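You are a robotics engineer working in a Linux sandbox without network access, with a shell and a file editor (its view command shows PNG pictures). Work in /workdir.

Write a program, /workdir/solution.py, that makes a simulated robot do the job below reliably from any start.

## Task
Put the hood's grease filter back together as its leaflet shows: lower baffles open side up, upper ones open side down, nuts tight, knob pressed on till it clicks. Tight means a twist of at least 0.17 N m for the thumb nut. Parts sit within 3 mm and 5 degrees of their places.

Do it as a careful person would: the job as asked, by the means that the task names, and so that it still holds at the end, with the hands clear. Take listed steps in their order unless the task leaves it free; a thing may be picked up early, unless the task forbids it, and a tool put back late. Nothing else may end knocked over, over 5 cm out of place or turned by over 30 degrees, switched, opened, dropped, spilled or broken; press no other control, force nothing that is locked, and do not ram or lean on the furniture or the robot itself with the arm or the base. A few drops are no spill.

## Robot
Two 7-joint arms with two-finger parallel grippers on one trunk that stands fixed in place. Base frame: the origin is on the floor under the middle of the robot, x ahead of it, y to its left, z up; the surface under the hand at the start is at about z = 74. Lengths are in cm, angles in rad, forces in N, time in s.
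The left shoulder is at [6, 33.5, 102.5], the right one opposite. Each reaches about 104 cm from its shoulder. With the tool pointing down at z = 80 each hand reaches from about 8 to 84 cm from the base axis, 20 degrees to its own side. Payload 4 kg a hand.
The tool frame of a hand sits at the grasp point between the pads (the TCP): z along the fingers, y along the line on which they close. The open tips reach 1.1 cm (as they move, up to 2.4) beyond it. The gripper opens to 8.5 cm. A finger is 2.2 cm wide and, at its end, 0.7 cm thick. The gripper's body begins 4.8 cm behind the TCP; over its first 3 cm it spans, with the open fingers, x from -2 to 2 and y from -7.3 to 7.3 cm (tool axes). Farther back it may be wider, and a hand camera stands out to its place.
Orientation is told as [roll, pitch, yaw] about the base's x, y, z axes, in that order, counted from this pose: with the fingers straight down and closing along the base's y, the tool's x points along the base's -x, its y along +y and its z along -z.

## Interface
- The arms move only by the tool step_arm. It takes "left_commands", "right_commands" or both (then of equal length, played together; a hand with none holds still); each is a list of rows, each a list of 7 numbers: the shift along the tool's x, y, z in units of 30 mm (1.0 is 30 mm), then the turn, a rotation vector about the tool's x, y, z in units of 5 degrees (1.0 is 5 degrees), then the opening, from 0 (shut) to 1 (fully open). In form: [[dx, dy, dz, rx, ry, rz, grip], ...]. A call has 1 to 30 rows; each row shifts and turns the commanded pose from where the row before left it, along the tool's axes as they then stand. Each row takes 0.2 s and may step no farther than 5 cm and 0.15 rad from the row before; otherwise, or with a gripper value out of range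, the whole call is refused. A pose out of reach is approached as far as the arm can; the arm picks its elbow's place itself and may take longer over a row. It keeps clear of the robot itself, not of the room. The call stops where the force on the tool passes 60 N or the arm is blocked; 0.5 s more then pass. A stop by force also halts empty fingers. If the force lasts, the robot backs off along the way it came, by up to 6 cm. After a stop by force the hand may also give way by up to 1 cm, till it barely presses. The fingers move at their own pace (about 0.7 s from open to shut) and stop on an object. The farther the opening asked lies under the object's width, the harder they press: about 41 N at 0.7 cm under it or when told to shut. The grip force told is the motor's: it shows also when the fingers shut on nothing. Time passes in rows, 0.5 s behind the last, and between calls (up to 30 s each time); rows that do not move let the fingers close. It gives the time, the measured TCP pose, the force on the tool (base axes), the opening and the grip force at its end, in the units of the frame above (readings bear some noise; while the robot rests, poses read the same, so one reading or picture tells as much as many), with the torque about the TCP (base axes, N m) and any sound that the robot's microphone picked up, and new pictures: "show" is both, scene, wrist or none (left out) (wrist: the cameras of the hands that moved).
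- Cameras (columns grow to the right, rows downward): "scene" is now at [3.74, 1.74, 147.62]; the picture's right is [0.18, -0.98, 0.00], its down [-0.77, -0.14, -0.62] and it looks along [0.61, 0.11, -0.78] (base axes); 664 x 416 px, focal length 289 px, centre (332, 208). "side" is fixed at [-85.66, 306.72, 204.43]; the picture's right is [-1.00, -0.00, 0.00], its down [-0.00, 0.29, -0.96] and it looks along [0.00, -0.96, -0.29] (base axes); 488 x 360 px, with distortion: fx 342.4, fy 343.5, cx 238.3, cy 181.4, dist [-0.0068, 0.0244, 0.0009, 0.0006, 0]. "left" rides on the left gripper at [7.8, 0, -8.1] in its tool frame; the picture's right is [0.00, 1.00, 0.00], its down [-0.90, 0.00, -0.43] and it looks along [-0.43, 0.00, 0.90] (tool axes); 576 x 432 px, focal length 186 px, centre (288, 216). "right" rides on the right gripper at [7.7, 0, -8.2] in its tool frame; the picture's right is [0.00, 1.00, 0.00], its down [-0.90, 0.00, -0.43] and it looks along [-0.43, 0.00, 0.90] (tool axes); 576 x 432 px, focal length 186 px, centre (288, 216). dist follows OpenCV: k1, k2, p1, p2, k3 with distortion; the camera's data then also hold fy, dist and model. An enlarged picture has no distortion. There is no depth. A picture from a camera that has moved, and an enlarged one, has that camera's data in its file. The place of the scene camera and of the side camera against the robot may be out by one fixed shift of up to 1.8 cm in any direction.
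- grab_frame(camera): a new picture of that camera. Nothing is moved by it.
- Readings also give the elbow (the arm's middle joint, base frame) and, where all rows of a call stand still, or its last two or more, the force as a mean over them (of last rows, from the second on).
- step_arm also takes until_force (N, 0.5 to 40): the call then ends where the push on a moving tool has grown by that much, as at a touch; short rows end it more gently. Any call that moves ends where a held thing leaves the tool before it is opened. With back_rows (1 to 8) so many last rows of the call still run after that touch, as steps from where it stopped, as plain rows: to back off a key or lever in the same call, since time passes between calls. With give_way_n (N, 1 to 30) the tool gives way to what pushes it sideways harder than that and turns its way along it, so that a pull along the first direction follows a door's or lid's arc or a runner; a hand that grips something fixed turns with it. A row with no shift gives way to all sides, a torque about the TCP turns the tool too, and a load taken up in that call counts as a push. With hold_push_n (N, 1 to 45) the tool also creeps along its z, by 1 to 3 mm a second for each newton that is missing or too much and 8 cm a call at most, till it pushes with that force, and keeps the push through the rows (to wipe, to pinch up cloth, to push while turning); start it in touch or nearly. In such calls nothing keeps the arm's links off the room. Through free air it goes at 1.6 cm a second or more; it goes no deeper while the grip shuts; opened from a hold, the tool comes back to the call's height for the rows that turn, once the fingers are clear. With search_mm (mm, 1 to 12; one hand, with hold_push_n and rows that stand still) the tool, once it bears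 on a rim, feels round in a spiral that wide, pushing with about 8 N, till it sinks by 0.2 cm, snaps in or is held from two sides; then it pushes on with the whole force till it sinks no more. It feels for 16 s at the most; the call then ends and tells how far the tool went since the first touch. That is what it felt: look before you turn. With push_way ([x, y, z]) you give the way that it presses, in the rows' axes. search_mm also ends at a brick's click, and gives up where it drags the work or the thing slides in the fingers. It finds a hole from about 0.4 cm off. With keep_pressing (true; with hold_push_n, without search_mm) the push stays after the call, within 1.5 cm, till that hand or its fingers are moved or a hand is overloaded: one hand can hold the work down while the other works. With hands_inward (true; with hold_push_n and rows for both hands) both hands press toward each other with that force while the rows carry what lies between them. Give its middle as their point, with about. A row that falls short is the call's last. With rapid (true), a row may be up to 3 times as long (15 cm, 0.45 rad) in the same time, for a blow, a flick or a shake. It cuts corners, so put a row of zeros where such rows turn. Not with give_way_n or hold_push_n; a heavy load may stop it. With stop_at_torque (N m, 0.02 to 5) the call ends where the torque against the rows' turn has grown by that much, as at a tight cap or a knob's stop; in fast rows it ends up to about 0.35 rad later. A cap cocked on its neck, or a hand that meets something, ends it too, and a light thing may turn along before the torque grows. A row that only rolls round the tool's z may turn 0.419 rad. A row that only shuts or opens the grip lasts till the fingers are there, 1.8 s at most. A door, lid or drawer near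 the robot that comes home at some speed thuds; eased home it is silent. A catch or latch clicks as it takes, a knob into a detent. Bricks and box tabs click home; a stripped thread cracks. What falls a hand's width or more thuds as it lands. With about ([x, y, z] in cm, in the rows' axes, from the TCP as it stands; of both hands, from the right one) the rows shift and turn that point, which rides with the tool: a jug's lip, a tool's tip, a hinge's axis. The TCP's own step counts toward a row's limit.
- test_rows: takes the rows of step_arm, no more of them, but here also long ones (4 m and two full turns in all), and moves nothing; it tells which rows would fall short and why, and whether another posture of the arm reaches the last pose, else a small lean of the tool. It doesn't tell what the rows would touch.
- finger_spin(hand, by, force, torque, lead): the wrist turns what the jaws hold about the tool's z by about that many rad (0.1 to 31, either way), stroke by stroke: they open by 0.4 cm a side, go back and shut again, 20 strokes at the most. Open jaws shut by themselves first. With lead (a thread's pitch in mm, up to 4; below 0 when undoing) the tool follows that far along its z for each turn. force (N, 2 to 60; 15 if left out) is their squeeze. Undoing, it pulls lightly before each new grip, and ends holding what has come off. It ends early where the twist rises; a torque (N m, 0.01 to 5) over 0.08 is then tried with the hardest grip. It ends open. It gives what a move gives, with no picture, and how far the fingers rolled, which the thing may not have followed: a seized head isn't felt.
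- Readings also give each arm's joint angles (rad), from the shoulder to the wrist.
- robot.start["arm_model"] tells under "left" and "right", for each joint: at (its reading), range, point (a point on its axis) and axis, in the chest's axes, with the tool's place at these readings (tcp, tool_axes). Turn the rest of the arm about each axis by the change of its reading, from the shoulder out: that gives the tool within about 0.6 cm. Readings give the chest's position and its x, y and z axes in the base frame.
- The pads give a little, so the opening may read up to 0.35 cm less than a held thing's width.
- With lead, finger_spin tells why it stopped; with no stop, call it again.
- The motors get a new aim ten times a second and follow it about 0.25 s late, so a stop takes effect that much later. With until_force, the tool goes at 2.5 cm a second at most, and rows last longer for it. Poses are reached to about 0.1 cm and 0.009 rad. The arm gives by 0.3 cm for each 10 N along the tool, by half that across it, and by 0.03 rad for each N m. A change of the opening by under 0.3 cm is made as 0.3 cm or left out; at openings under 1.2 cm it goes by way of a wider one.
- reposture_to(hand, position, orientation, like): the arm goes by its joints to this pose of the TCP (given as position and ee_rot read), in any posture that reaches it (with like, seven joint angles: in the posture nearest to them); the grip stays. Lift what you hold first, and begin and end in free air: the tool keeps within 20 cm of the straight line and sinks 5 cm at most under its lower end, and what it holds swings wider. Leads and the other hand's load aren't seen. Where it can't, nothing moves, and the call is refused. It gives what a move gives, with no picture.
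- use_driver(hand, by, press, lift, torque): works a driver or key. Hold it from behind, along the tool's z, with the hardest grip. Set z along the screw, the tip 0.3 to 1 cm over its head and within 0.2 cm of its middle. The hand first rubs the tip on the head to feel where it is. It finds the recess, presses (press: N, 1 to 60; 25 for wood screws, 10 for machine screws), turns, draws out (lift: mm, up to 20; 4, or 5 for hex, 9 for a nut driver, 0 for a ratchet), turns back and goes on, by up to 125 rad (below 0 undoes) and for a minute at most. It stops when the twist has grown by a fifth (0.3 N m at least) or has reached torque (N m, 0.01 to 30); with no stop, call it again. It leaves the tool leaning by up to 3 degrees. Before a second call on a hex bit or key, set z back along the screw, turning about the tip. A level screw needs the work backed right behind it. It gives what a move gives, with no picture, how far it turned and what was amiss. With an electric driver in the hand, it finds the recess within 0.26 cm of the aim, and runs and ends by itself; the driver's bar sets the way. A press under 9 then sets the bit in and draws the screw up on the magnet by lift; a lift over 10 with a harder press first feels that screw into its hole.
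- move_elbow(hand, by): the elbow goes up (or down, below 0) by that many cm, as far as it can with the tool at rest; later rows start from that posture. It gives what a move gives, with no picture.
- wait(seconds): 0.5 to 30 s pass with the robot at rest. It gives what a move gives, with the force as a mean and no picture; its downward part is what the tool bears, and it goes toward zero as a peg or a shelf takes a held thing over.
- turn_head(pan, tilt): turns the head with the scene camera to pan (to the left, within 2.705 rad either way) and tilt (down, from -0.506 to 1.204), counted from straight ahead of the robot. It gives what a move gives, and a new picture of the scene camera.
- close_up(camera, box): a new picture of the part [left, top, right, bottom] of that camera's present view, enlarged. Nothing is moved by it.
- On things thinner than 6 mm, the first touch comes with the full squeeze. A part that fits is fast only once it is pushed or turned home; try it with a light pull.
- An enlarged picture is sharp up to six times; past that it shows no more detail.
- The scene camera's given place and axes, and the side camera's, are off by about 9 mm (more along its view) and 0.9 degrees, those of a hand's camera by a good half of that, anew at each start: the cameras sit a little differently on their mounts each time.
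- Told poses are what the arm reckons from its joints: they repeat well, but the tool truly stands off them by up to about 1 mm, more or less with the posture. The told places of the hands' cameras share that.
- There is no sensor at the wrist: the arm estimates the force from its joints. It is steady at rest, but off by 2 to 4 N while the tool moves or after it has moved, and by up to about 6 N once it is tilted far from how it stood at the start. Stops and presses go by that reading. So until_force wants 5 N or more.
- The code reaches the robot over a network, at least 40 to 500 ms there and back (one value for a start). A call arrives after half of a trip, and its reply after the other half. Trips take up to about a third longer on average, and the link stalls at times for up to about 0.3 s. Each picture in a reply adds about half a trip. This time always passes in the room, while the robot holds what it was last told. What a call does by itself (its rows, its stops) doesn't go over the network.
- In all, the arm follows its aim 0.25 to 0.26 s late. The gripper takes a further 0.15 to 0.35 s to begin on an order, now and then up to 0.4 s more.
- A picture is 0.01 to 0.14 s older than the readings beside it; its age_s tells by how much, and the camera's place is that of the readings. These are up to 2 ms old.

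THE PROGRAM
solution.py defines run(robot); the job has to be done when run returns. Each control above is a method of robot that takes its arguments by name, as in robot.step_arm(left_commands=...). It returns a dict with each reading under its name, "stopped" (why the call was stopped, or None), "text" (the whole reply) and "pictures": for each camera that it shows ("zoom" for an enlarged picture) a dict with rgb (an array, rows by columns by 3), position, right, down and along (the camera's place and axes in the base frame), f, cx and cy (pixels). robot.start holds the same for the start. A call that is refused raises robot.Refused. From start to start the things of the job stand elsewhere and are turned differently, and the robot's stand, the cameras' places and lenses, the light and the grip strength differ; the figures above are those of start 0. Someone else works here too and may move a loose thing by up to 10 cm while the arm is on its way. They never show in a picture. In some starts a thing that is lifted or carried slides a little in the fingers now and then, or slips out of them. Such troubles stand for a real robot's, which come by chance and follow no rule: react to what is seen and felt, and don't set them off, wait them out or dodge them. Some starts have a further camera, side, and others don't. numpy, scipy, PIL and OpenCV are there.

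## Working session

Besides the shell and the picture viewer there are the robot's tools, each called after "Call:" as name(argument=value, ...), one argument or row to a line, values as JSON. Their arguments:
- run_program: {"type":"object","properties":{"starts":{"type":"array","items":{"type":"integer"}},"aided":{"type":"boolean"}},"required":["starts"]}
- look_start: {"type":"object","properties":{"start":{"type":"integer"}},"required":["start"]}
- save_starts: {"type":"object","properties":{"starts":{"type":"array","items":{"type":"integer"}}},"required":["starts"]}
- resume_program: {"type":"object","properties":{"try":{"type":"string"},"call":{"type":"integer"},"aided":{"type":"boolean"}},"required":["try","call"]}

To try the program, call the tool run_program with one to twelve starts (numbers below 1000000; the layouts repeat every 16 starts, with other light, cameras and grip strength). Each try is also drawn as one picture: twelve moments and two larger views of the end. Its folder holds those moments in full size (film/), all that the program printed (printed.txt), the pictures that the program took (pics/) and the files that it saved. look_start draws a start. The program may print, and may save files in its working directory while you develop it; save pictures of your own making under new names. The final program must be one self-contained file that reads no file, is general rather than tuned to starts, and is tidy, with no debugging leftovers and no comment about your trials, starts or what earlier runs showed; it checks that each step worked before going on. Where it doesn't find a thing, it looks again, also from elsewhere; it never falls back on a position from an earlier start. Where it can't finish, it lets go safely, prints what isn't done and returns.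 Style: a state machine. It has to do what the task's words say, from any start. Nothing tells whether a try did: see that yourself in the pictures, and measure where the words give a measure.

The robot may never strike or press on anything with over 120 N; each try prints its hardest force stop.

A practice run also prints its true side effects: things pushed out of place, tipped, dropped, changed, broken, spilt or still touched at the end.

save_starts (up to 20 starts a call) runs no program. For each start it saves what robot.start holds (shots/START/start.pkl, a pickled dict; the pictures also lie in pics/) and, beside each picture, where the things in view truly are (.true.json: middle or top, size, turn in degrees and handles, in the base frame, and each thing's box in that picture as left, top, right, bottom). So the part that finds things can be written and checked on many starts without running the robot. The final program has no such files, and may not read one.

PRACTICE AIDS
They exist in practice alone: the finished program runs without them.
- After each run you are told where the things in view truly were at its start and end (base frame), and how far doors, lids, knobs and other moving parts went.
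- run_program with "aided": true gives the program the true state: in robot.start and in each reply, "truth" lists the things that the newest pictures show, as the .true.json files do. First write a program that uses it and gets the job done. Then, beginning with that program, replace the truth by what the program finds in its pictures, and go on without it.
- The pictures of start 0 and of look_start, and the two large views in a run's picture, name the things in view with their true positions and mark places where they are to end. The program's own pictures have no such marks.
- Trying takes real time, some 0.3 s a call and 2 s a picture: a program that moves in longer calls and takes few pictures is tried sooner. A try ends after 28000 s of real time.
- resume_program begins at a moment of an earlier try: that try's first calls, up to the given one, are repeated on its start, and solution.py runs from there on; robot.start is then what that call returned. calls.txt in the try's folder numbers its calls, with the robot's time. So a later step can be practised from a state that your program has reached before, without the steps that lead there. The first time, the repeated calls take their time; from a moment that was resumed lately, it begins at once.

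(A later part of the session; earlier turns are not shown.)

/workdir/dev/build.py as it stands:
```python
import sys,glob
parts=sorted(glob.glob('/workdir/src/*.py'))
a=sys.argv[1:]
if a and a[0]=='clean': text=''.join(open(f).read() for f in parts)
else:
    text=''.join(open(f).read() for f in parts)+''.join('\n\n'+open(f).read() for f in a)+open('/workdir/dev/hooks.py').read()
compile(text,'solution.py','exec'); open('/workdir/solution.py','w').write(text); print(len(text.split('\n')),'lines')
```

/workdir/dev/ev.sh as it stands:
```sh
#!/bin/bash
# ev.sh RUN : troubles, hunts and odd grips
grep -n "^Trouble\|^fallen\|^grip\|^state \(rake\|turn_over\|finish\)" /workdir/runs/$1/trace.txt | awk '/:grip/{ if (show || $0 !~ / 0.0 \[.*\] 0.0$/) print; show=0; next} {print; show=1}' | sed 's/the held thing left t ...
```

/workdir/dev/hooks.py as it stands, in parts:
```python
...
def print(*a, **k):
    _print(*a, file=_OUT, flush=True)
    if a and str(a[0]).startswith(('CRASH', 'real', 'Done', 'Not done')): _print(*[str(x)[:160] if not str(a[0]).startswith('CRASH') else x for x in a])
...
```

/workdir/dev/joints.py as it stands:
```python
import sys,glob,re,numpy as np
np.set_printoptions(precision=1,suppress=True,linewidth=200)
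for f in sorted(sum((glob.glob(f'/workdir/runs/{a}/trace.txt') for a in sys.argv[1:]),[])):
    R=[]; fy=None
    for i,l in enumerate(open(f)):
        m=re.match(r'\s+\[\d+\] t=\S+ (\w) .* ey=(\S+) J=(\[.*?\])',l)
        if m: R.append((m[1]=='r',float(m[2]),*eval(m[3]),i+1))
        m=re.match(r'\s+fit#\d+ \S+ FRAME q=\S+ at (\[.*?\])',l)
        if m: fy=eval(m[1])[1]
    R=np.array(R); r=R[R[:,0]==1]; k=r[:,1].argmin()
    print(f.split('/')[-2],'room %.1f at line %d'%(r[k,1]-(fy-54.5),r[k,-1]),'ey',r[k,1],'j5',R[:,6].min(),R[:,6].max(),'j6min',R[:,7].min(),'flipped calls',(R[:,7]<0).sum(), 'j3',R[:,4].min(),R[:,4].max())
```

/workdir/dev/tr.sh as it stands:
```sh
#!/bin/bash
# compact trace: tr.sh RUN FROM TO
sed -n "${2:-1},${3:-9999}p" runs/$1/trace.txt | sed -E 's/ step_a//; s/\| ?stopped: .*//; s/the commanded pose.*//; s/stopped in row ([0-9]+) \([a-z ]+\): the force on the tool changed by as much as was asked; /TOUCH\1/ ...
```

Call:
run_program(
  starts=[138,143,147,148,152,153,154,159],
)

```text
start 138: the program ran to its end; ended at 1942 s after 768 calls; force stops 0; side effects: none; picture: runs/029_start138/film.png
truly, at the start (base frame, cm): filter frame middle [75.2, 0.2, 77.2], turned -89.0 degrees; baffle middle [52.8, 26.3, 75.8], turned -14.0 degrees; baffle middle [74.4, 23.3, 75.8], turned -89.0 degrees; baffle middle [74.3, 28.9, 75.8], turned -89.0 degrees; baffle middle [74.2, 34.5, 75.8], turned -89.0 degrees; baffle middle [74.2, 40.1, 75.8], turned -89.0 degrees; baffle middle [75.0, -17.3, 75.8], turned 91.0 degrees; baffle middle [75.0, -23.1, 75.8], turned 91.0 degrees; baffle middle [75.1, -28.9, 75.8], turned 91.0 degrees; baffle middle [75.2, -34.7, 75.8], turned 91.0 degrees; clamp bar middle [60.7,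 15.0, 75.6], turned -89.0 degrees; clamp bar middle [61.1, -15.0, 75.6], turned -89.0 degrees; thumb nut middle [55.4, 6.9, 75.9], turned -89.0 degrees; thumb nut middle [55.3, 13.9, 75.9], turned -89.0 degrees; thumb nut middle [48.4, 9.2, 74.7], turned 87.0 degrees; thumb nut middle [51.2, -12.1, 75.2], turned -89.0 degrees
truly, at the end (base frame, cm): filter frame middle [74.8, 0.0, 77.2], turned -90.0 degrees; baffle middle [74.8, 8.5, 76.2], turned -90.0 degrees; baffle middle [74.8, -8.4, 76.2], turned -90.0 degrees; baffle middle [74.8, -4.1, 76.2], turned -90.0 degrees; baffle middle [74.8, 0.1, 76.2], turned -90.0 degrees; baffle middle [74.8, 4.3, 76.2], turned -90.0 degrees; baffle middle [74.7, 6.4, 76.8], turned 90.0 degrees; baffle middle [74.8, 2.2, 76.8], turned 90.0 degrees; baffle middle [74.8, -6.2, 76.8], turned 90.0 degrees; baffle middle [74.8, -2.0, 76.8], turned 90.0 degrees; clamp bar middle [83.7, 0.1, 77.9], turned -90.0 degrees; clamp bar middle [66.1, 0.1, 77.9], turned -90.0 degrees; thumb nut middle [83.6, 11.6, 79.0], turned 114.0 degrees; thumb nut middle [66.0, -11.6, 79.0], turned -10.0 degrees; thumb nut middle [66.0, 11.6, 79.0], turned 173.0 degrees; thumb nut middle [83.6, -11.6, 79.0], turned 50.0 degrees
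Done: the filter is together.
real time 2694 troubles 1 cpu 98

start 143: the program ran to its end; ended at 1759 s after 668 calls; force stops 0; side effects: none; picture: runs/029_start143/film.png
truly, at the start (base frame, cm): filter frame middle [70.5, 1.5, 77.2], turned -90.0 degrees; baffle middle [70.0, 19.0, 75.8], turned -90.0 degrees; baffle middle [70.0, 24.6, 75.8], turned -90.0 degrees; baffle middle [70.0, 30.2, 75.8], turned -90.0 degrees; baffle middle [70.0, 35.8, 75.8], turned -90.0 degrees; baffle middle [70.0, 41.4, 75.8], turned -90.0 degrees; baffle middle [70.0, -16.0, 75.8], turned 90.0 degrees; baffle middle [70.0, -21.8, 75.8], turned 90.0 degrees; baffle middle [70.0, -27.6, 75.8], turned 90.0 degrees; baffle middle [70.0, -33.4, 75.8], turned 90.0 degrees; clamp bar middle [56.2, 16.5, 75.6], turned -90.0 degrees; clamp bar middle [56.2, -13.5, 75.6], turned -90.0 degrees; thumb nut middle [41.7, 12.7, 74.7], turned -64.0 degrees; thumb nut middle [45.5, 4.5, 74.7], turned -177.0 degrees; thumb nut middle [50.8, -5.5, 75.9], turned -90.0 degrees; thumb nut middle [46.3, -13.9, 75.3], turned 94.0 degrees
truly, at the end (base frame, cm): filter frame middle [70.0, 1.3, 77.2], turned -90.0 degrees; baffle middle [70.0, -7.1, 76.2], turned -90.0 degrees; baffle middle [70.1, 9.8, 76.2], turned -90.0 degrees; baffle middle [70.0, -2.9, 76.2], turned -90.0 degrees; baffle middle [70.0, 1.3, 76.2], turned -90.0 degrees; baffle middle [70.0, 5.6, 76.2], turned -90.0 degrees; baffle middle [70.1, 7.7, 76.8], turned 90.0 degrees; baffle middle [70.0, 3.4, 76.8], turned 90.0 degrees; baffle middle [70.1, -0.8, 76.8], turned 90.0 degrees; baffle middle [70.1, -5.0, 76.8], turned 90.0 degrees; clamp bar middle [61.3, 1.3, 77.9], turned -90.0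 degrees; clamp bar middle [78.9, 1.3, 77.9], turned -90.0 degrees; thumb nut middle [61.2, 12.9, 79.0], turned 66.0 degrees; thumb nut middle [78.8, 12.9, 79.0], turned -96.0 degrees; thumb nut middle [78.8, -10.3, 79.0], turned -72.0 degrees; thumb nut middle [61.2, -10.3, 79.0], turned 34.0 degrees
Done: the filter is together.
real time 2468 troubles 0 cpu 82

start 147: the program ran to its end; ended at 1598 s after 666 calls; force stops 0; side effects: none; picture: runs/029_start147/film.png
truly, at the start (base frame, cm): filter frame middle [70.5, 1.5, 77.2], turned -90.0 degrees; baffle middle [70.0, 19.0, 75.8], turned -90.0 degrees; baffle middle [70.0, 24.6, 75.8], turned -90.0 degrees; baffle middle [70.0, 30.2, 75.8], turned -90.0 degrees; baffle middle [70.0, 35.8, 75.8], turned -90.0 degrees; baffle middle [60.6, 44.7, 75.8], turned 114.0 degrees; baffle middle [70.0, -16.0, 75.8], turned 90.0 degrees; baffle middle [70.0, -21.8, 75.8], turned 90.0 degrees; baffle middle [70.0, -27.6, 75.8], turned 90.0 degrees; baffle middle [70.0, -33.4, 75.8], turned 90.0 degrees; clamp bar middle [56.2, 16.5, 75.6], turned -90.0 degrees; clamp bar middle [56.2, -13.5, 75.6], turned -90.0 degrees; thumb nut middle [50.8, 8.5, 75.9], turned -90.0 degrees; thumb nut middle [43.6, -4.8, 74.7], turned -29.0 degrees; thumb nut middle [42.8, -0.1, 74.7], turned 74.0 degrees; thumb nut middle [52.4, -15.9, 75.9], turned 78.0 degrees
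truly, at the end (base frame, cm): filter frame middle [70.3, 1.3, 77.2], turned -91.0 degrees; baffle middle [70.2, -7.2, 76.2], turned -91.0 degrees; baffle middle [70.5, 9.7, 76.2], turned -91.0 degrees; baffle middle [70.2, -3.0, 76.2], turned -91.0 degrees; baffle middle [70.3, 1.3, 76.2], turned -91.0 degrees; baffle middle [70.4, 5.5, 76.2], turned 89.0 degrees; baffle middle [70.4, 7.6, 76.8], turned 89.0 degrees; baffle middle [70.4, 3.4, 76.8], turned 89.0 degrees; baffle middle [70.3, -0.8, 76.8], turned 89.0 degrees; baffle middle [70.3, -5.0, 76.8], turned 89.0 degrees; clamp bar middle [61.5, 1.4, 77.9], turned -91.0 degrees; clamp bar middle [79.1, 1.1, 77.9], turned -90.0 degrees; thumb nut middle [79.3, 12.8, 79.0], turned 108.0 degrees; thumb nut middle [61.4, -10.2, 79.0], turned 61.0 degrees; thumb nut middle [61.7, 13.0, 79.0], turned -158.0 degrees; thumb nut middle [79.0, -10.4, 79.0], turned 116.0 degrees
Done: the filter is together.
real time 2398 troubles 0 cpu 76

start 148: the program ran to its end; ended at 1634 s after 638 calls; force stops 0; side effects: none; picture: runs/029_start148/film.png
truly, at the start (base frame, cm): filter frame middle [70.5, 6.5, 77.2], turned -90.0 degrees; baffle middle [70.0, 24.0, 75.8], turned -90.0 degrees; baffle middle [70.0, 29.6, 75.8], turned -90.0 degrees; baffle middle [72.4, 36.3, 75.8], turned -89.0 degrees; baffle middle [70.0, 40.8, 75.8], turned -90.0 degrees; baffle middle [70.3, 49.3, 75.8], turned 71.0 degrees; baffle middle [70.0, -11.0, 75.8], turned 90.0 degrees; baffle middle [70.0, -16.8, 75.8], turned 90.0 degrees; baffle middle [70.0, -22.6, 75.8], turned 90.0 degrees; baffle middle [70.0, -28.4, 75.8], turned 90.0 degrees; clamp bar middle [56.2, 21.5, 75.6], turned -90.0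 degrees; clamp bar middle [56.2, -8.5, 75.6], turned -90.0 degrees; thumb nut middle [45.0, 20.5, 74.7], turned -121.0 degrees; thumb nut middle [50.8, 20.5, 75.9], turned -90.0 degrees; thumb nut middle [44.0, 6.1, 74.7], turned 101.0 degrees; thumb nut middle [48.1, -5.0, 75.9], turned -46.0 degrees
truly, at the end (base frame, cm): filter frame middle [70.2, 6.1, 77.2], turned -91.0 degrees; baffle middle [70.0, -2.3, 76.2], turned -91.0 degrees; baffle middle [70.4, 14.6, 76.2], turned -91.0 degrees; baffle middle [70.1, 1.9, 76.2], turned -91.0 degrees; baffle middle [70.2, 6.1, 76.2], turned -91.0 degrees; baffle middle [70.3, 10.3, 76.2], turned 89.0 degrees; baffle middle [70.3, 12.5, 76.8], turned 89.0 degrees; baffle middle [70.3, 8.3, 76.8], turned 89.0 degrees; baffle middle [70.1, 4.1, 76.8], turned 89.0 degrees; baffle middle [70.0, -0.1, 76.8], turned 89.0 degrees; clamp bar middle [61.4, 6.3, 77.9], turned 89.0 degrees; clamp bar middle [79.0, 6.1, 77.9], turned -91.0 degrees; thumb nut middle [79.1, 17.6, 79.0], turned -5.0 degrees; thumb nut middle [61.5, 17.9, 79.0], turned 45.0 degrees; thumb nut middle [61.2, -5.3, 79.0], turned -141.0 degrees; thumb nut middle [78.8, -5.6, 79.0], turned 44.0 degrees
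Done: the filter is together.
real time 2316 troubles 0 cpu 75

start 152: the program ran to its end; ended at 1642 s after 649 calls; force stops 0; side effects: none; picture: runs/029_start152/film.png
truly, at the start (base frame, cm): filter frame middle [74.5, -1.0, 77.2], turned -89.0 degrees; baffle middle [73.6, 16.5, 75.8], turned -89.0 degrees; baffle middle [73.6, 22.1, 75.8], turned -89.0 degrees; baffle middle [73.5, 27.7, 75.8], turned -89.0 degrees; baffle middle [73.4, 33.3, 75.8], turned -89.0 degrees; baffle middle [76.5, 43.6, 75.6], turned 84.0 degrees; baffle middle [74.3, -18.5, 75.8], turned 91.0 degrees; baffle middle [74.4, -24.3, 75.8], turned 91.0 degrees; baffle middle [74.5, -30.1, 75.8], turned 91.0 degrees; baffle middle [74.6, -35.9, 75.8], turned 91.0 degrees; clamp bar middle [59.9, 13.8, 75.6], turned -89.0 degrees; clamp bar middle [71.1, -43.9, 75.6], turned -5.0 degrees; thumb nut middle [47.1, 14.9, 74.7], turned 58.0 degrees; thumb nut middle [46.5, -1.6, 74.7], turned 2.0 degrees; thumb nut middle [46.1, 4.3, 74.7], turned -36.0 degrees; thumb nut middle [50.3, -17.2, 75.2], turned 94.0 degrees
truly, at the end (base frame, cm): filter frame middle [73.9, -0.8, 77.2], turned -89.0 degrees; baffle middle [74.1, -9.3, 76.2], turned -89.0 degrees; baffle middle [73.6, 7.6, 76.2], turned -89.0 degrees; baffle middle [73.9, -5.0, 76.2], turned -89.0 degrees; baffle middle [73.8, -0.8, 76.2], turned -89.0 degrees; baffle middle [73.7, 3.4, 76.2], turned 91.0 degrees; baffle middle [73.7, 5.5, 76.8], turned 92.0 degrees; baffle middle [73.8, 1.3, 76.8], turned 91.0 degrees; baffle middle [73.9, -2.9, 76.8], turned 91.0 degrees; baffle middle [74.0, -7.1, 76.8], turned 91.0 degrees; clamp bar middle [82.6, -0.5, 77.9], turned -89.0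 degrees; clamp bar middle [65.2, -0.9, 77.9], turned 91.0 degrees; thumb nut middle [82.4, 11.0, 79.0], turned -116.0 degrees; thumb nut middle [82.9, -12.2, 79.0], turned 112.0 degrees; thumb nut middle [65.4, -12.6, 79.0], turned 56.0 degrees; thumb nut middle [64.8, 10.6, 79.0], turned 27.0 degrees
Done: the filter is together.
real time 2242 troubles 0 cpu 84

start 153: the program ran to its end; ended at 1761 s after 727 calls; force stops 0; side effects: none; picture: runs/029_start153/film.png
truly, at the start (base frame, cm): filter frame middle [75.5, 6.5, 77.2], turned -90.0 degrees; baffle middle [75.0, 24.0, 75.8], turned -90.0 degrees; baffle middle [75.0, 29.6, 75.8], turned -90.0 degrees; baffle middle [75.0, 35.2, 75.8], turned -90.0 degrees; baffle middle [75.0, 40.8, 75.8], turned -90.0 degrees; baffle middle [68.9, 50.2, 75.8], turned 88.0 degrees; baffle middle [75.0, -11.0, 75.8], turned 90.0 degrees; baffle middle [75.0, -16.8, 75.8], turned 90.0 degrees; baffle middle [75.0, -22.6, 75.8], turned 90.0 degrees; baffle middle [75.0, -28.4, 75.8], turned 90.0 degrees; clamp bar middle [61.2, 21.5, 75.6], turned -90.0 degrees; clamp bar middle [61.2, -8.5, 75.6], turned -90.0 degrees; thumb nut middle [47.2, 18.8, 74.7], turned -54.0 degrees; thumb nut middle [45.9, 12.8, 74.7], turned -97.0 degrees; thumb nut middle [46.3, 1.0, 74.7], turned 31.0 degrees; thumb nut middle [51.8, -5.6, 75.2], turned -107.0 degrees
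truly, at the end (base frame, cm): filter frame middle [75.0, 6.2, 77.2], turned -91.0 degrees; baffle middle [74.9, -2.2, 76.2], turned -90.0 degrees; baffle middle [75.1, 14.7, 76.2], turned -91.0 degrees; baffle middle [75.0, 2.0, 76.2], turned -90.0 degrees; baffle middle [75.0, 6.3, 76.2], turned -91.0 degrees; baffle middle [75.1, 10.5, 76.2], turned 89.0 degrees; baffle middle [75.1, 12.6, 76.8], turned 90.0 degrees; baffle middle [75.0, 8.4, 76.8], turned 89.0 degrees; baffle middle [75.0, 4.2, 76.8], turned 89.0 degrees; baffle middle [75.0, 0.0, 76.8], turned 89.0 degrees; clamp bar middle [66.3, 6.4, 77.9], turned 89.0 degrees; clamp bar middle [83.8, 6.2, 77.9], turned -91.0 degrees; thumb nut middle [84.0, 17.8, 79.0], turned 142.0 degrees; thumb nut middle [66.4, 17.9, 79.0], turned 43.0 degrees; thumb nut middle [66.1, -5.3, 79.0], turned -5.0 degrees; thumb nut middle [83.7, -5.4, 79.0], turned -86.0 degrees
Done: the filter is together.
real time 2507 troubles 2 cpu 97

start 154: the program ran to its end; ended at 1768 s after 712 calls; force stops 0; side effects: none; picture: runs/029_start154/film.png
truly, at the start (base frame, cm): filter frame middle [75.2, 0.2, 77.2], turned -89.0 degrees; baffle middle [52.8, 26.3, 75.8], turned -14.0 degrees; baffle middle [74.4, 23.3, 75.8], turned -89.0 degrees; baffle middle [74.3, 28.9, 75.8], turned -89.0 degrees; baffle middle [74.2, 34.5, 75.8], turned -89.0 degrees; baffle middle [74.2, 40.1, 75.8], turned -89.0 degrees; baffle middle [75.0, -17.3, 75.8], turned 91.0 degrees; baffle middle [75.0, -23.1, 75.8], turned 91.0 degrees; baffle middle [75.1, -28.9, 75.8], turned 91.0 degrees; baffle middle [75.2, -34.7, 75.8], turned 91.0 degrees; clamp bar middle [60.7, 15.0, 75.6], turned -89.0 degrees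; clamp bar middle [61.1, -15.0, 75.6], turned -89.0 degrees; thumb nut middle [55.4, 6.9, 75.9], turned -89.0 degrees; thumb nut middle [55.3, 13.9, 75.9], turned -89.0 degrees; thumb nut middle [48.4, 9.2, 74.7], turned 87.0 degrees; thumb nut middle [51.2, -12.1, 75.2], turned -89.0 degrees
truly, at the end (base frame, cm): filter frame middle [74.8, -0.4, 77.2], turned -90.0 degrees; baffle middle [74.8, 8.0, 76.2], turned -91.0 degrees; baffle middle [74.8, -8.9, 76.2], turned -90.0 degrees; baffle middle [74.8, -4.7, 76.2], turned -90.0 degrees; baffle middle [74.8, -0.5, 76.2], turned -90.0 degrees; baffle middle [74.8, 3.8, 76.2], turned -90.0 degrees; baffle middle [74.9, 5.9, 76.8], turned 90.0 degrees; baffle middle [74.8, 1.7, 76.8], turned 89.0 degrees; baffle middle [74.8, -2.5, 76.8], turned 90.0 degrees; baffle middle [74.9, -6.7, 76.8], turned 90.0 degrees; clamp bar middle [83.5, -0.3, 77.9], turned -90.0 degrees; clamp bar middle [66.1, -0.4, 77.9], turned 90.0 degrees; thumb nut middle [66.0, -12.0, 79.0], turned -3.0 degrees; thumb nut middle [66.1, 11.2, 79.0], turned -141.0 degrees; thumb nut middle [83.7, 11.2, 79.0], turned 174.0 degrees; thumb nut middle [83.6, -12.0, 79.0], turned 48.0 degrees
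Done: the filter is together.
real time 2400 troubles 1 cpu 81

start 159: the program ran to its end; ended at 2137 s after 765 calls; force stops 0; side effects: none; picture: runs/029_start159/film.png
truly, at the start (base frame, cm): filter frame middle [70.5, 1.5, 77.2], turned -90.0 degrees; baffle middle [70.0, 19.0, 75.8], turned -90.0 degrees; baffle middle [70.0, 24.6, 75.8], turned -90.0 degrees; baffle middle [70.0, 30.2, 75.8], turned -90.0 degrees; baffle middle [70.0, 35.8, 75.8], turned -90.0 degrees; baffle middle [70.0, 41.4, 75.8], turned -90.0 degrees; baffle middle [70.0, -16.0, 75.8], turned 90.0 degrees; baffle middle [70.0, -21.8, 75.8], turned 90.0 degrees; baffle middle [70.0, -27.6, 75.8], turned 90.0 degrees; baffle middle [70.0, -33.4, 75.8], turned 90.0 degrees; clamp bar middle [56.2, 16.5, 75.6], turned -90.0 degrees; clamp bar middle [56.2, -13.5, 75.6], turned -90.0 degrees; thumb nut middle [41.7, 12.7, 74.7], turned -64.0 degrees; thumb nut middle [45.5, 4.5, 74.7], turned -177.0 degrees; thumb nut middle [50.8, -5.5, 75.9], turned -90.0 degrees; thumb nut middle [46.3, -13.9, 75.3], turned 94.0 degrees
truly, at the end (base frame, cm): filter frame middle [70.3, 1.2, 77.2], turned -91.0 degrees; baffle middle [70.3, -3.0, 76.2], turned 89.0 degrees; baffle middle [70.3, -7.2, 76.2], turned -91.0 degrees; baffle middle [70.5, 9.7, 76.2], turned -91.0 degrees; baffle middle [70.4, 5.4, 76.2], turned -91.0 degrees; baffle middle [70.3, 1.2, 76.2], turned -91.0 degrees; baffle middle [70.5, 7.6, 76.8], turned 89.0 degrees; baffle middle [70.4, 3.4, 76.8], turned 89.0 degrees; baffle middle [70.3, -0.8, 76.8], turned 89.0 degrees; baffle middle [70.2, -5.0, 76.8], turned 89.0 degrees; clamp bar middle [79.2, 1.1, 77.9], turned -91.0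 degrees; clamp bar middle [61.6, 1.4, 77.9], turned -91.0 degrees; thumb nut middle [61.7, 12.9, 79.0], turned 66.0 degrees; thumb nut middle [79.3, 12.7, 79.0], turned -85.0 degrees; thumb nut middle [61.4, -10.3, 79.0], turned 2.0 degrees; thumb nut middle [79.0, -10.5, 79.0], turned -31.0 degrees
Done: the filter is together.
real time 2683 troubles 2 cpu 113
```

```bash
cd /workdir
for s in 138 143 153 154 159; do echo "== $s"; dev/ev.sh 029_start$s; done; (cd dev; python3 dips.py '029*' | awk 'NF>1'); python3 dev/joints.py '029*' | cut -c1-60; grep -h "^over seat" runs/029*/trace.txt | awk '{gsub(/[][]/,""); print $5}' | sort -n | sed -n '1p;$p'
```

```text
== 138
204:grip thumb nut left 2.72 2.47 1.53 [ 44.3 -11.9 74. ] 0.0
498:fallen#0 v102 UPPER from [ 75.1 -28.7 75.8] -> None g=-69 mid [ 75.1 -28.7 75.8] tilt 0 | truth None
499:T: the upper baffle is not to be made out
544:grip upper baffle right 0 3.0 0.0 [61.3 -2. 76.3] 0.0
991:state finish
== 143
592:grip thumb nut left 1.72 2.47 1.56 [ 42.6 -14. 74. ] 0.0
868:state finish
== 153
110:T: (left hand): SLIP
161:grip clamp bar right 0 1.78 0.0 [ 61.2 -23.4 75.2] 0.0
240:grip thumb nut left 2.46 2.47 1.25 [47.9 -8.6 74. ] 0.0
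257:T: (left hand): SLIP
325:grip lower baffle left 1.5 0.15 0.0 [62.3 -2. 75.7] 0.0
975:state finish
== 154
200:grip thumb nut left 2.72 2.47 1.57 [ 45.9 -15.2 74. ] 0.0
371:T: the lower baffle is not as it was taken
422:grip lower baffle left 0 3.0 0.0 [61.5 0. 75.7] 0.0
944:state finish
== 159
200:T: (left hand): SLIP
242:fallen#0 v37 LOWER from [65.1 5.8 75.8] -> LOWER g=148 mid [67.2 10.3 78.4] tilt 89 | truth None
245:grip lower baffle left 0.6 1.17 1.56 [43.5 28.9 75.1] 0.8
392:T: the lower baffle has moved
438:grip lower baffle left 0 3.0 0.0 [60.4 1.5 75.6] 0.0
736:grip thumb nut left 2.72 2.47 1.57 [ 42.5 -11. 74. ] 0.0
1013:state finish
029_start138 room 13.1 at line 667 ey -41.3 j5 -0.8 1.0 j6mi
029_start143 room 14.7 at line 490 ey -38.51 j5 -0.7 0.9 j6m
029_start147 room 15.0 at line 499 ey -38.19 j5 -0.7 0.9 j6m
029_start148 room 10.4 at line 514 ey -38.0 j5 -0.7 0.9 j6mi
029_start152 room 16.4 at line 545 ey -38.89 j5 -0.9 1.3 j6m
029_start153 room 6.1 at line 639 ey -42.12 j5 -0.7 1.4 j6mi
029_start154 room 17.9 at line 3 ey -36.98 j5 -0.8 1.0 j6min
029_start159 room 16.6 at line 698 ey -36.61 j5 -0.7 1.0 j6m
-0.1
0.17
```

```bash
cd /workdir; W=170 dev/tr.sh 029_start154 356 372; cd dev; cat show.py | head -30
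```

```text
    fit#89 v64 LOWER q=0.80 at [74.262,34.51,75.233,-0.002,-0.002,0.007] d=[0.008,0.064,0.033,-0.002,-0.002,-0.006]
state judge
state pick_up
grip lower baffle left 0 3.0 0.0 [61.5  0.2 75.7] 0.0
  [269] t=428.0 l n=7  p=[72.79,34.48,82.52] r=[0.002,0.197,-3.134] F=[-0.7,-0.2,0.6] w=4.29 
    fit#90 v66 LOWER q=0.90 at [74.218,34.568,75.33,-0.002,0,0.008] d=[-0.043,0.058,0.097,0,0.001,0]
  [271] t=429.6 l n=3  p=[73.23,34.48,80] r=[0.002,0.197,-3.134] F=[-0.5,-1.0,0.5] w=4.29 
  [272] t=430.6 l n=2  p=[73.46,34.6,80.02] r=[0.002,0.197,-3.134] F=[-1.3,-0.2,-0.5] w=4.29 
  [273] t=432.0 l n=3 {'uf': 9} p=[73.83,34.61,78.28] r=[0.002,0.204,-3.135] F=[-1.2,-0.3,1.3] w=4.29 
  [274] t=433.4 l n=1  p=[73.79,34.61,78.28] r=[0.002,0.204,-3.135] F=[-0.7,-0.4,1.6] w=3.03 g=36.3 
  [275] t=435.0 l n=5  p=[73.83,34.64,83.49] r=[0.001,0.201,-3.134] F=[0,-1.2,-0.3] w=3.03 g=37.2 
  [276] t=439.0 l n=17  p=[61.15,0.15,83.5] r=[0.001,0.201,-3.134] F=[0.3,0.1,0] w=3.03 g=36.8 
state insert
    fit#91 v67 LOWER q=0.12 at [61.39,0.164,80.577,-0.001,0.002,0.006] d=[-0.24,0.015,-0.003,0,0.003,-0.002]
    fit#92 v67 LOWER q=0.27 at [60.422,0.235,80.904,0,-0.088,0.005] d=[-1.207,0.093,0.325,0.001,-0.087,-0.002]
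Trouble: the lower baffle is not as it was taken
state recover
# show.py RUN k FIT...   : overlays of logged fits
from lib import *
run=sys.argv[1]; k=float(sys.argv[2]); V,F=load(run); ims=[]
for a in sys.argv[3:]:
    if a[0]=='v': ims.append(cv2.resize(V[int(a[1:])].rgb,None,fx=k,fy=k,interpolation=cv2.INTER_CUBIC)); continue
    f=F[int(a)]; v=V[f['view']]; v.camera=f['camera']
    oth=[t for t in (thing(n,T) for n,T in f['others']) if t]
    im=draw(v,[thing(f['shape'],f['result'])],oth,k=k); cv2.putText(im,f"#{a} v{f['view']} {f['shape']} {f['q']:.2f}",(5,18),0,.6,(0,255,0),2); ims.append(im)
mont(ims,'/workdir/pics/a.png',max(1,int(1750/(576*k))),1)
```

```bash
cd /workdir/dev; python3 show.py 028_start135 1.3 v45 76; cp ../pics/a.png ../pics/b.png; python3 show.py 029_start154 1.3 v67 92; python3 -c "
import cv2,numpy as np
a=cv2.imread('/workdir/pics/a.png');b=cv2.imread('/workdir/pics/b.png');cv2.imwrite('/workdir/pics/a.png',np.vstack([a,b]));print(a.shape)"
```

```text
(562, 1498, 3)
```

View /workdir/pics/a.png

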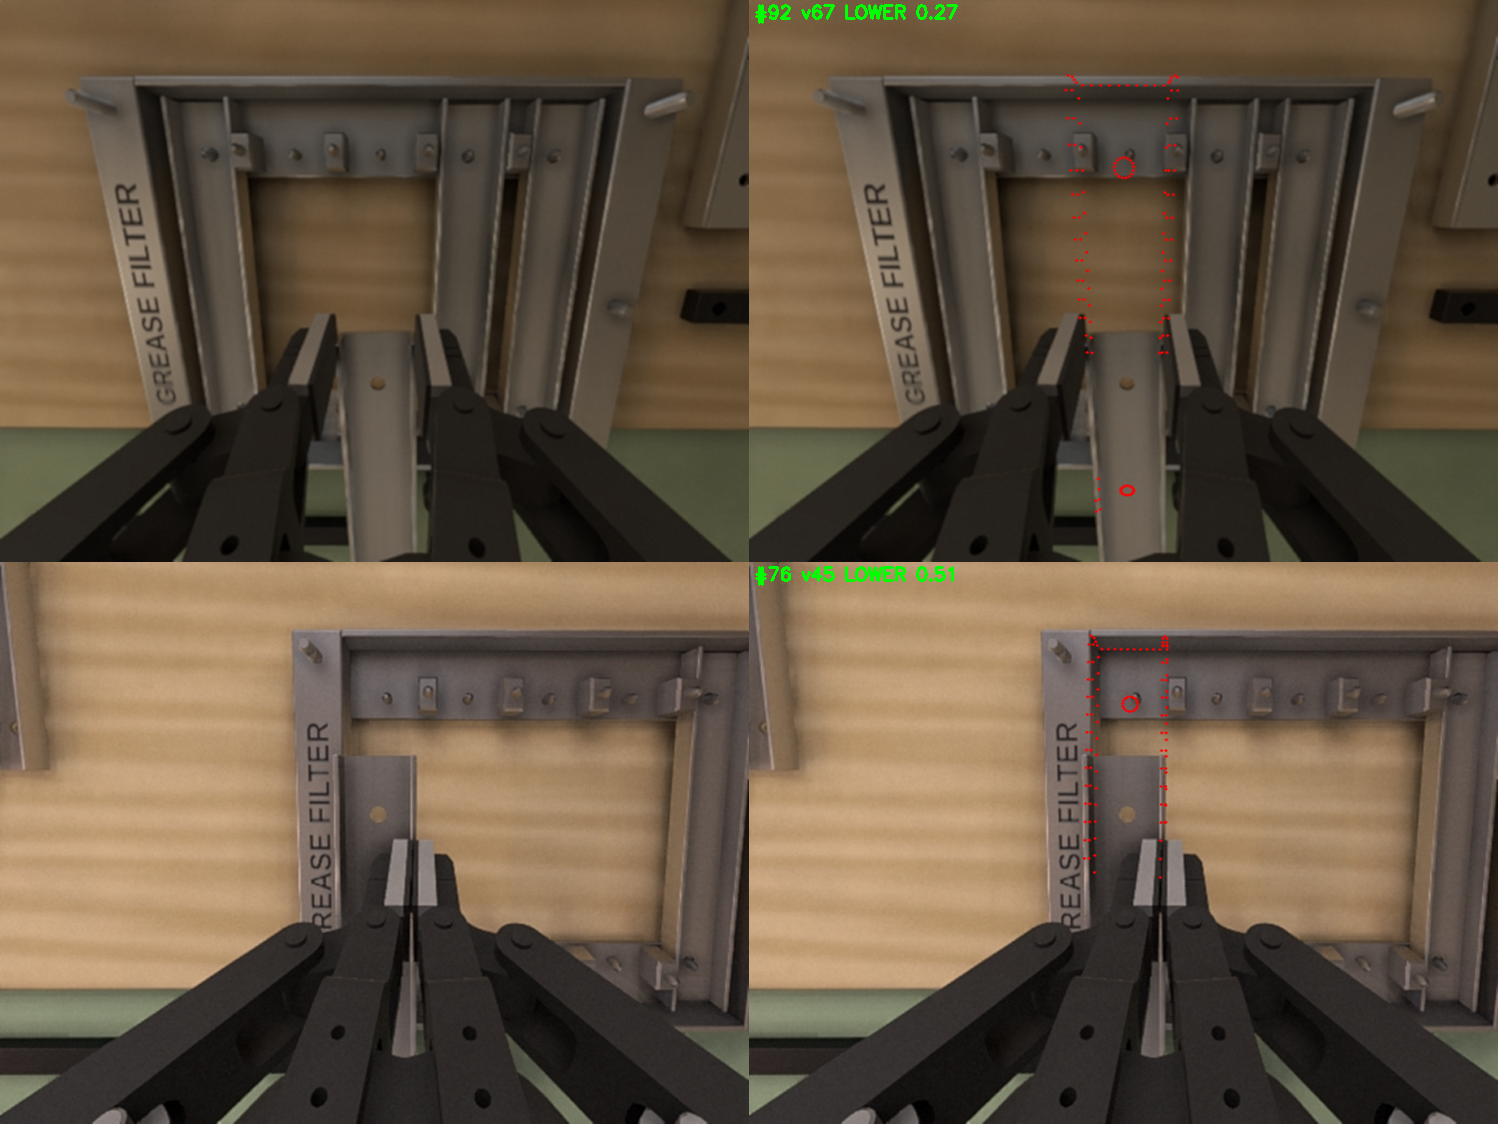

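```bash
cd /workdir; python3 dev/build.py clean; cp solution.py old/solution_030.py; grep -n "open(\|pickle\|truth\|import \|print(" solution.py; grep -n "#" solution.py | grep -v -- "-----" ; python3 -m pyflakes solution.py 2>/dev/null; awk 'length>120' solution.py | wc -l; md5sum solution.py
```

```text
1823 lines
7:import itertools
8:from dataclasses import dataclass
9:from functools import cached_property, lru_cache
11:import cv2
12:import numpy as np
13:from numpy.linalg import inv, norm
14:from scipy.spatial import ConvexHull
15:from scipy.spatial.transform import Rotation
1809:        print("Not done: " + ", ".join(undone) if undone else "Done: the filter is together.")
1819:            print(f"Trouble: {trouble}")
194:# Every part has its origin under its middle as it lies in the filter, and its length along x.
195:# The frame's x runs along the baffles, away from the robot.
218:# The ways in which each part can lie flat: on its hollow side, or with that side up.
626:    # The hollow side of a part shows all the edges of its plain side and more, so it wins a near tie.
1158:    # Turning a part on its way sweeps its ends about, so that has a cost too.
1184:# Where the hands meet to turn a part over, and about the joint angles that keep the elbows high there.
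1198:        # The part in work, its seat (None while it is only moved aside), its poses before and after,
1199:        # the planned grip, and the TCP's pose in the part's axes while the part is held.
1447:        # The survey doesn't show what has fallen on the frame or on other parts.
0
62f40643ccb514eb3dde8d5496095742  solution.py
```

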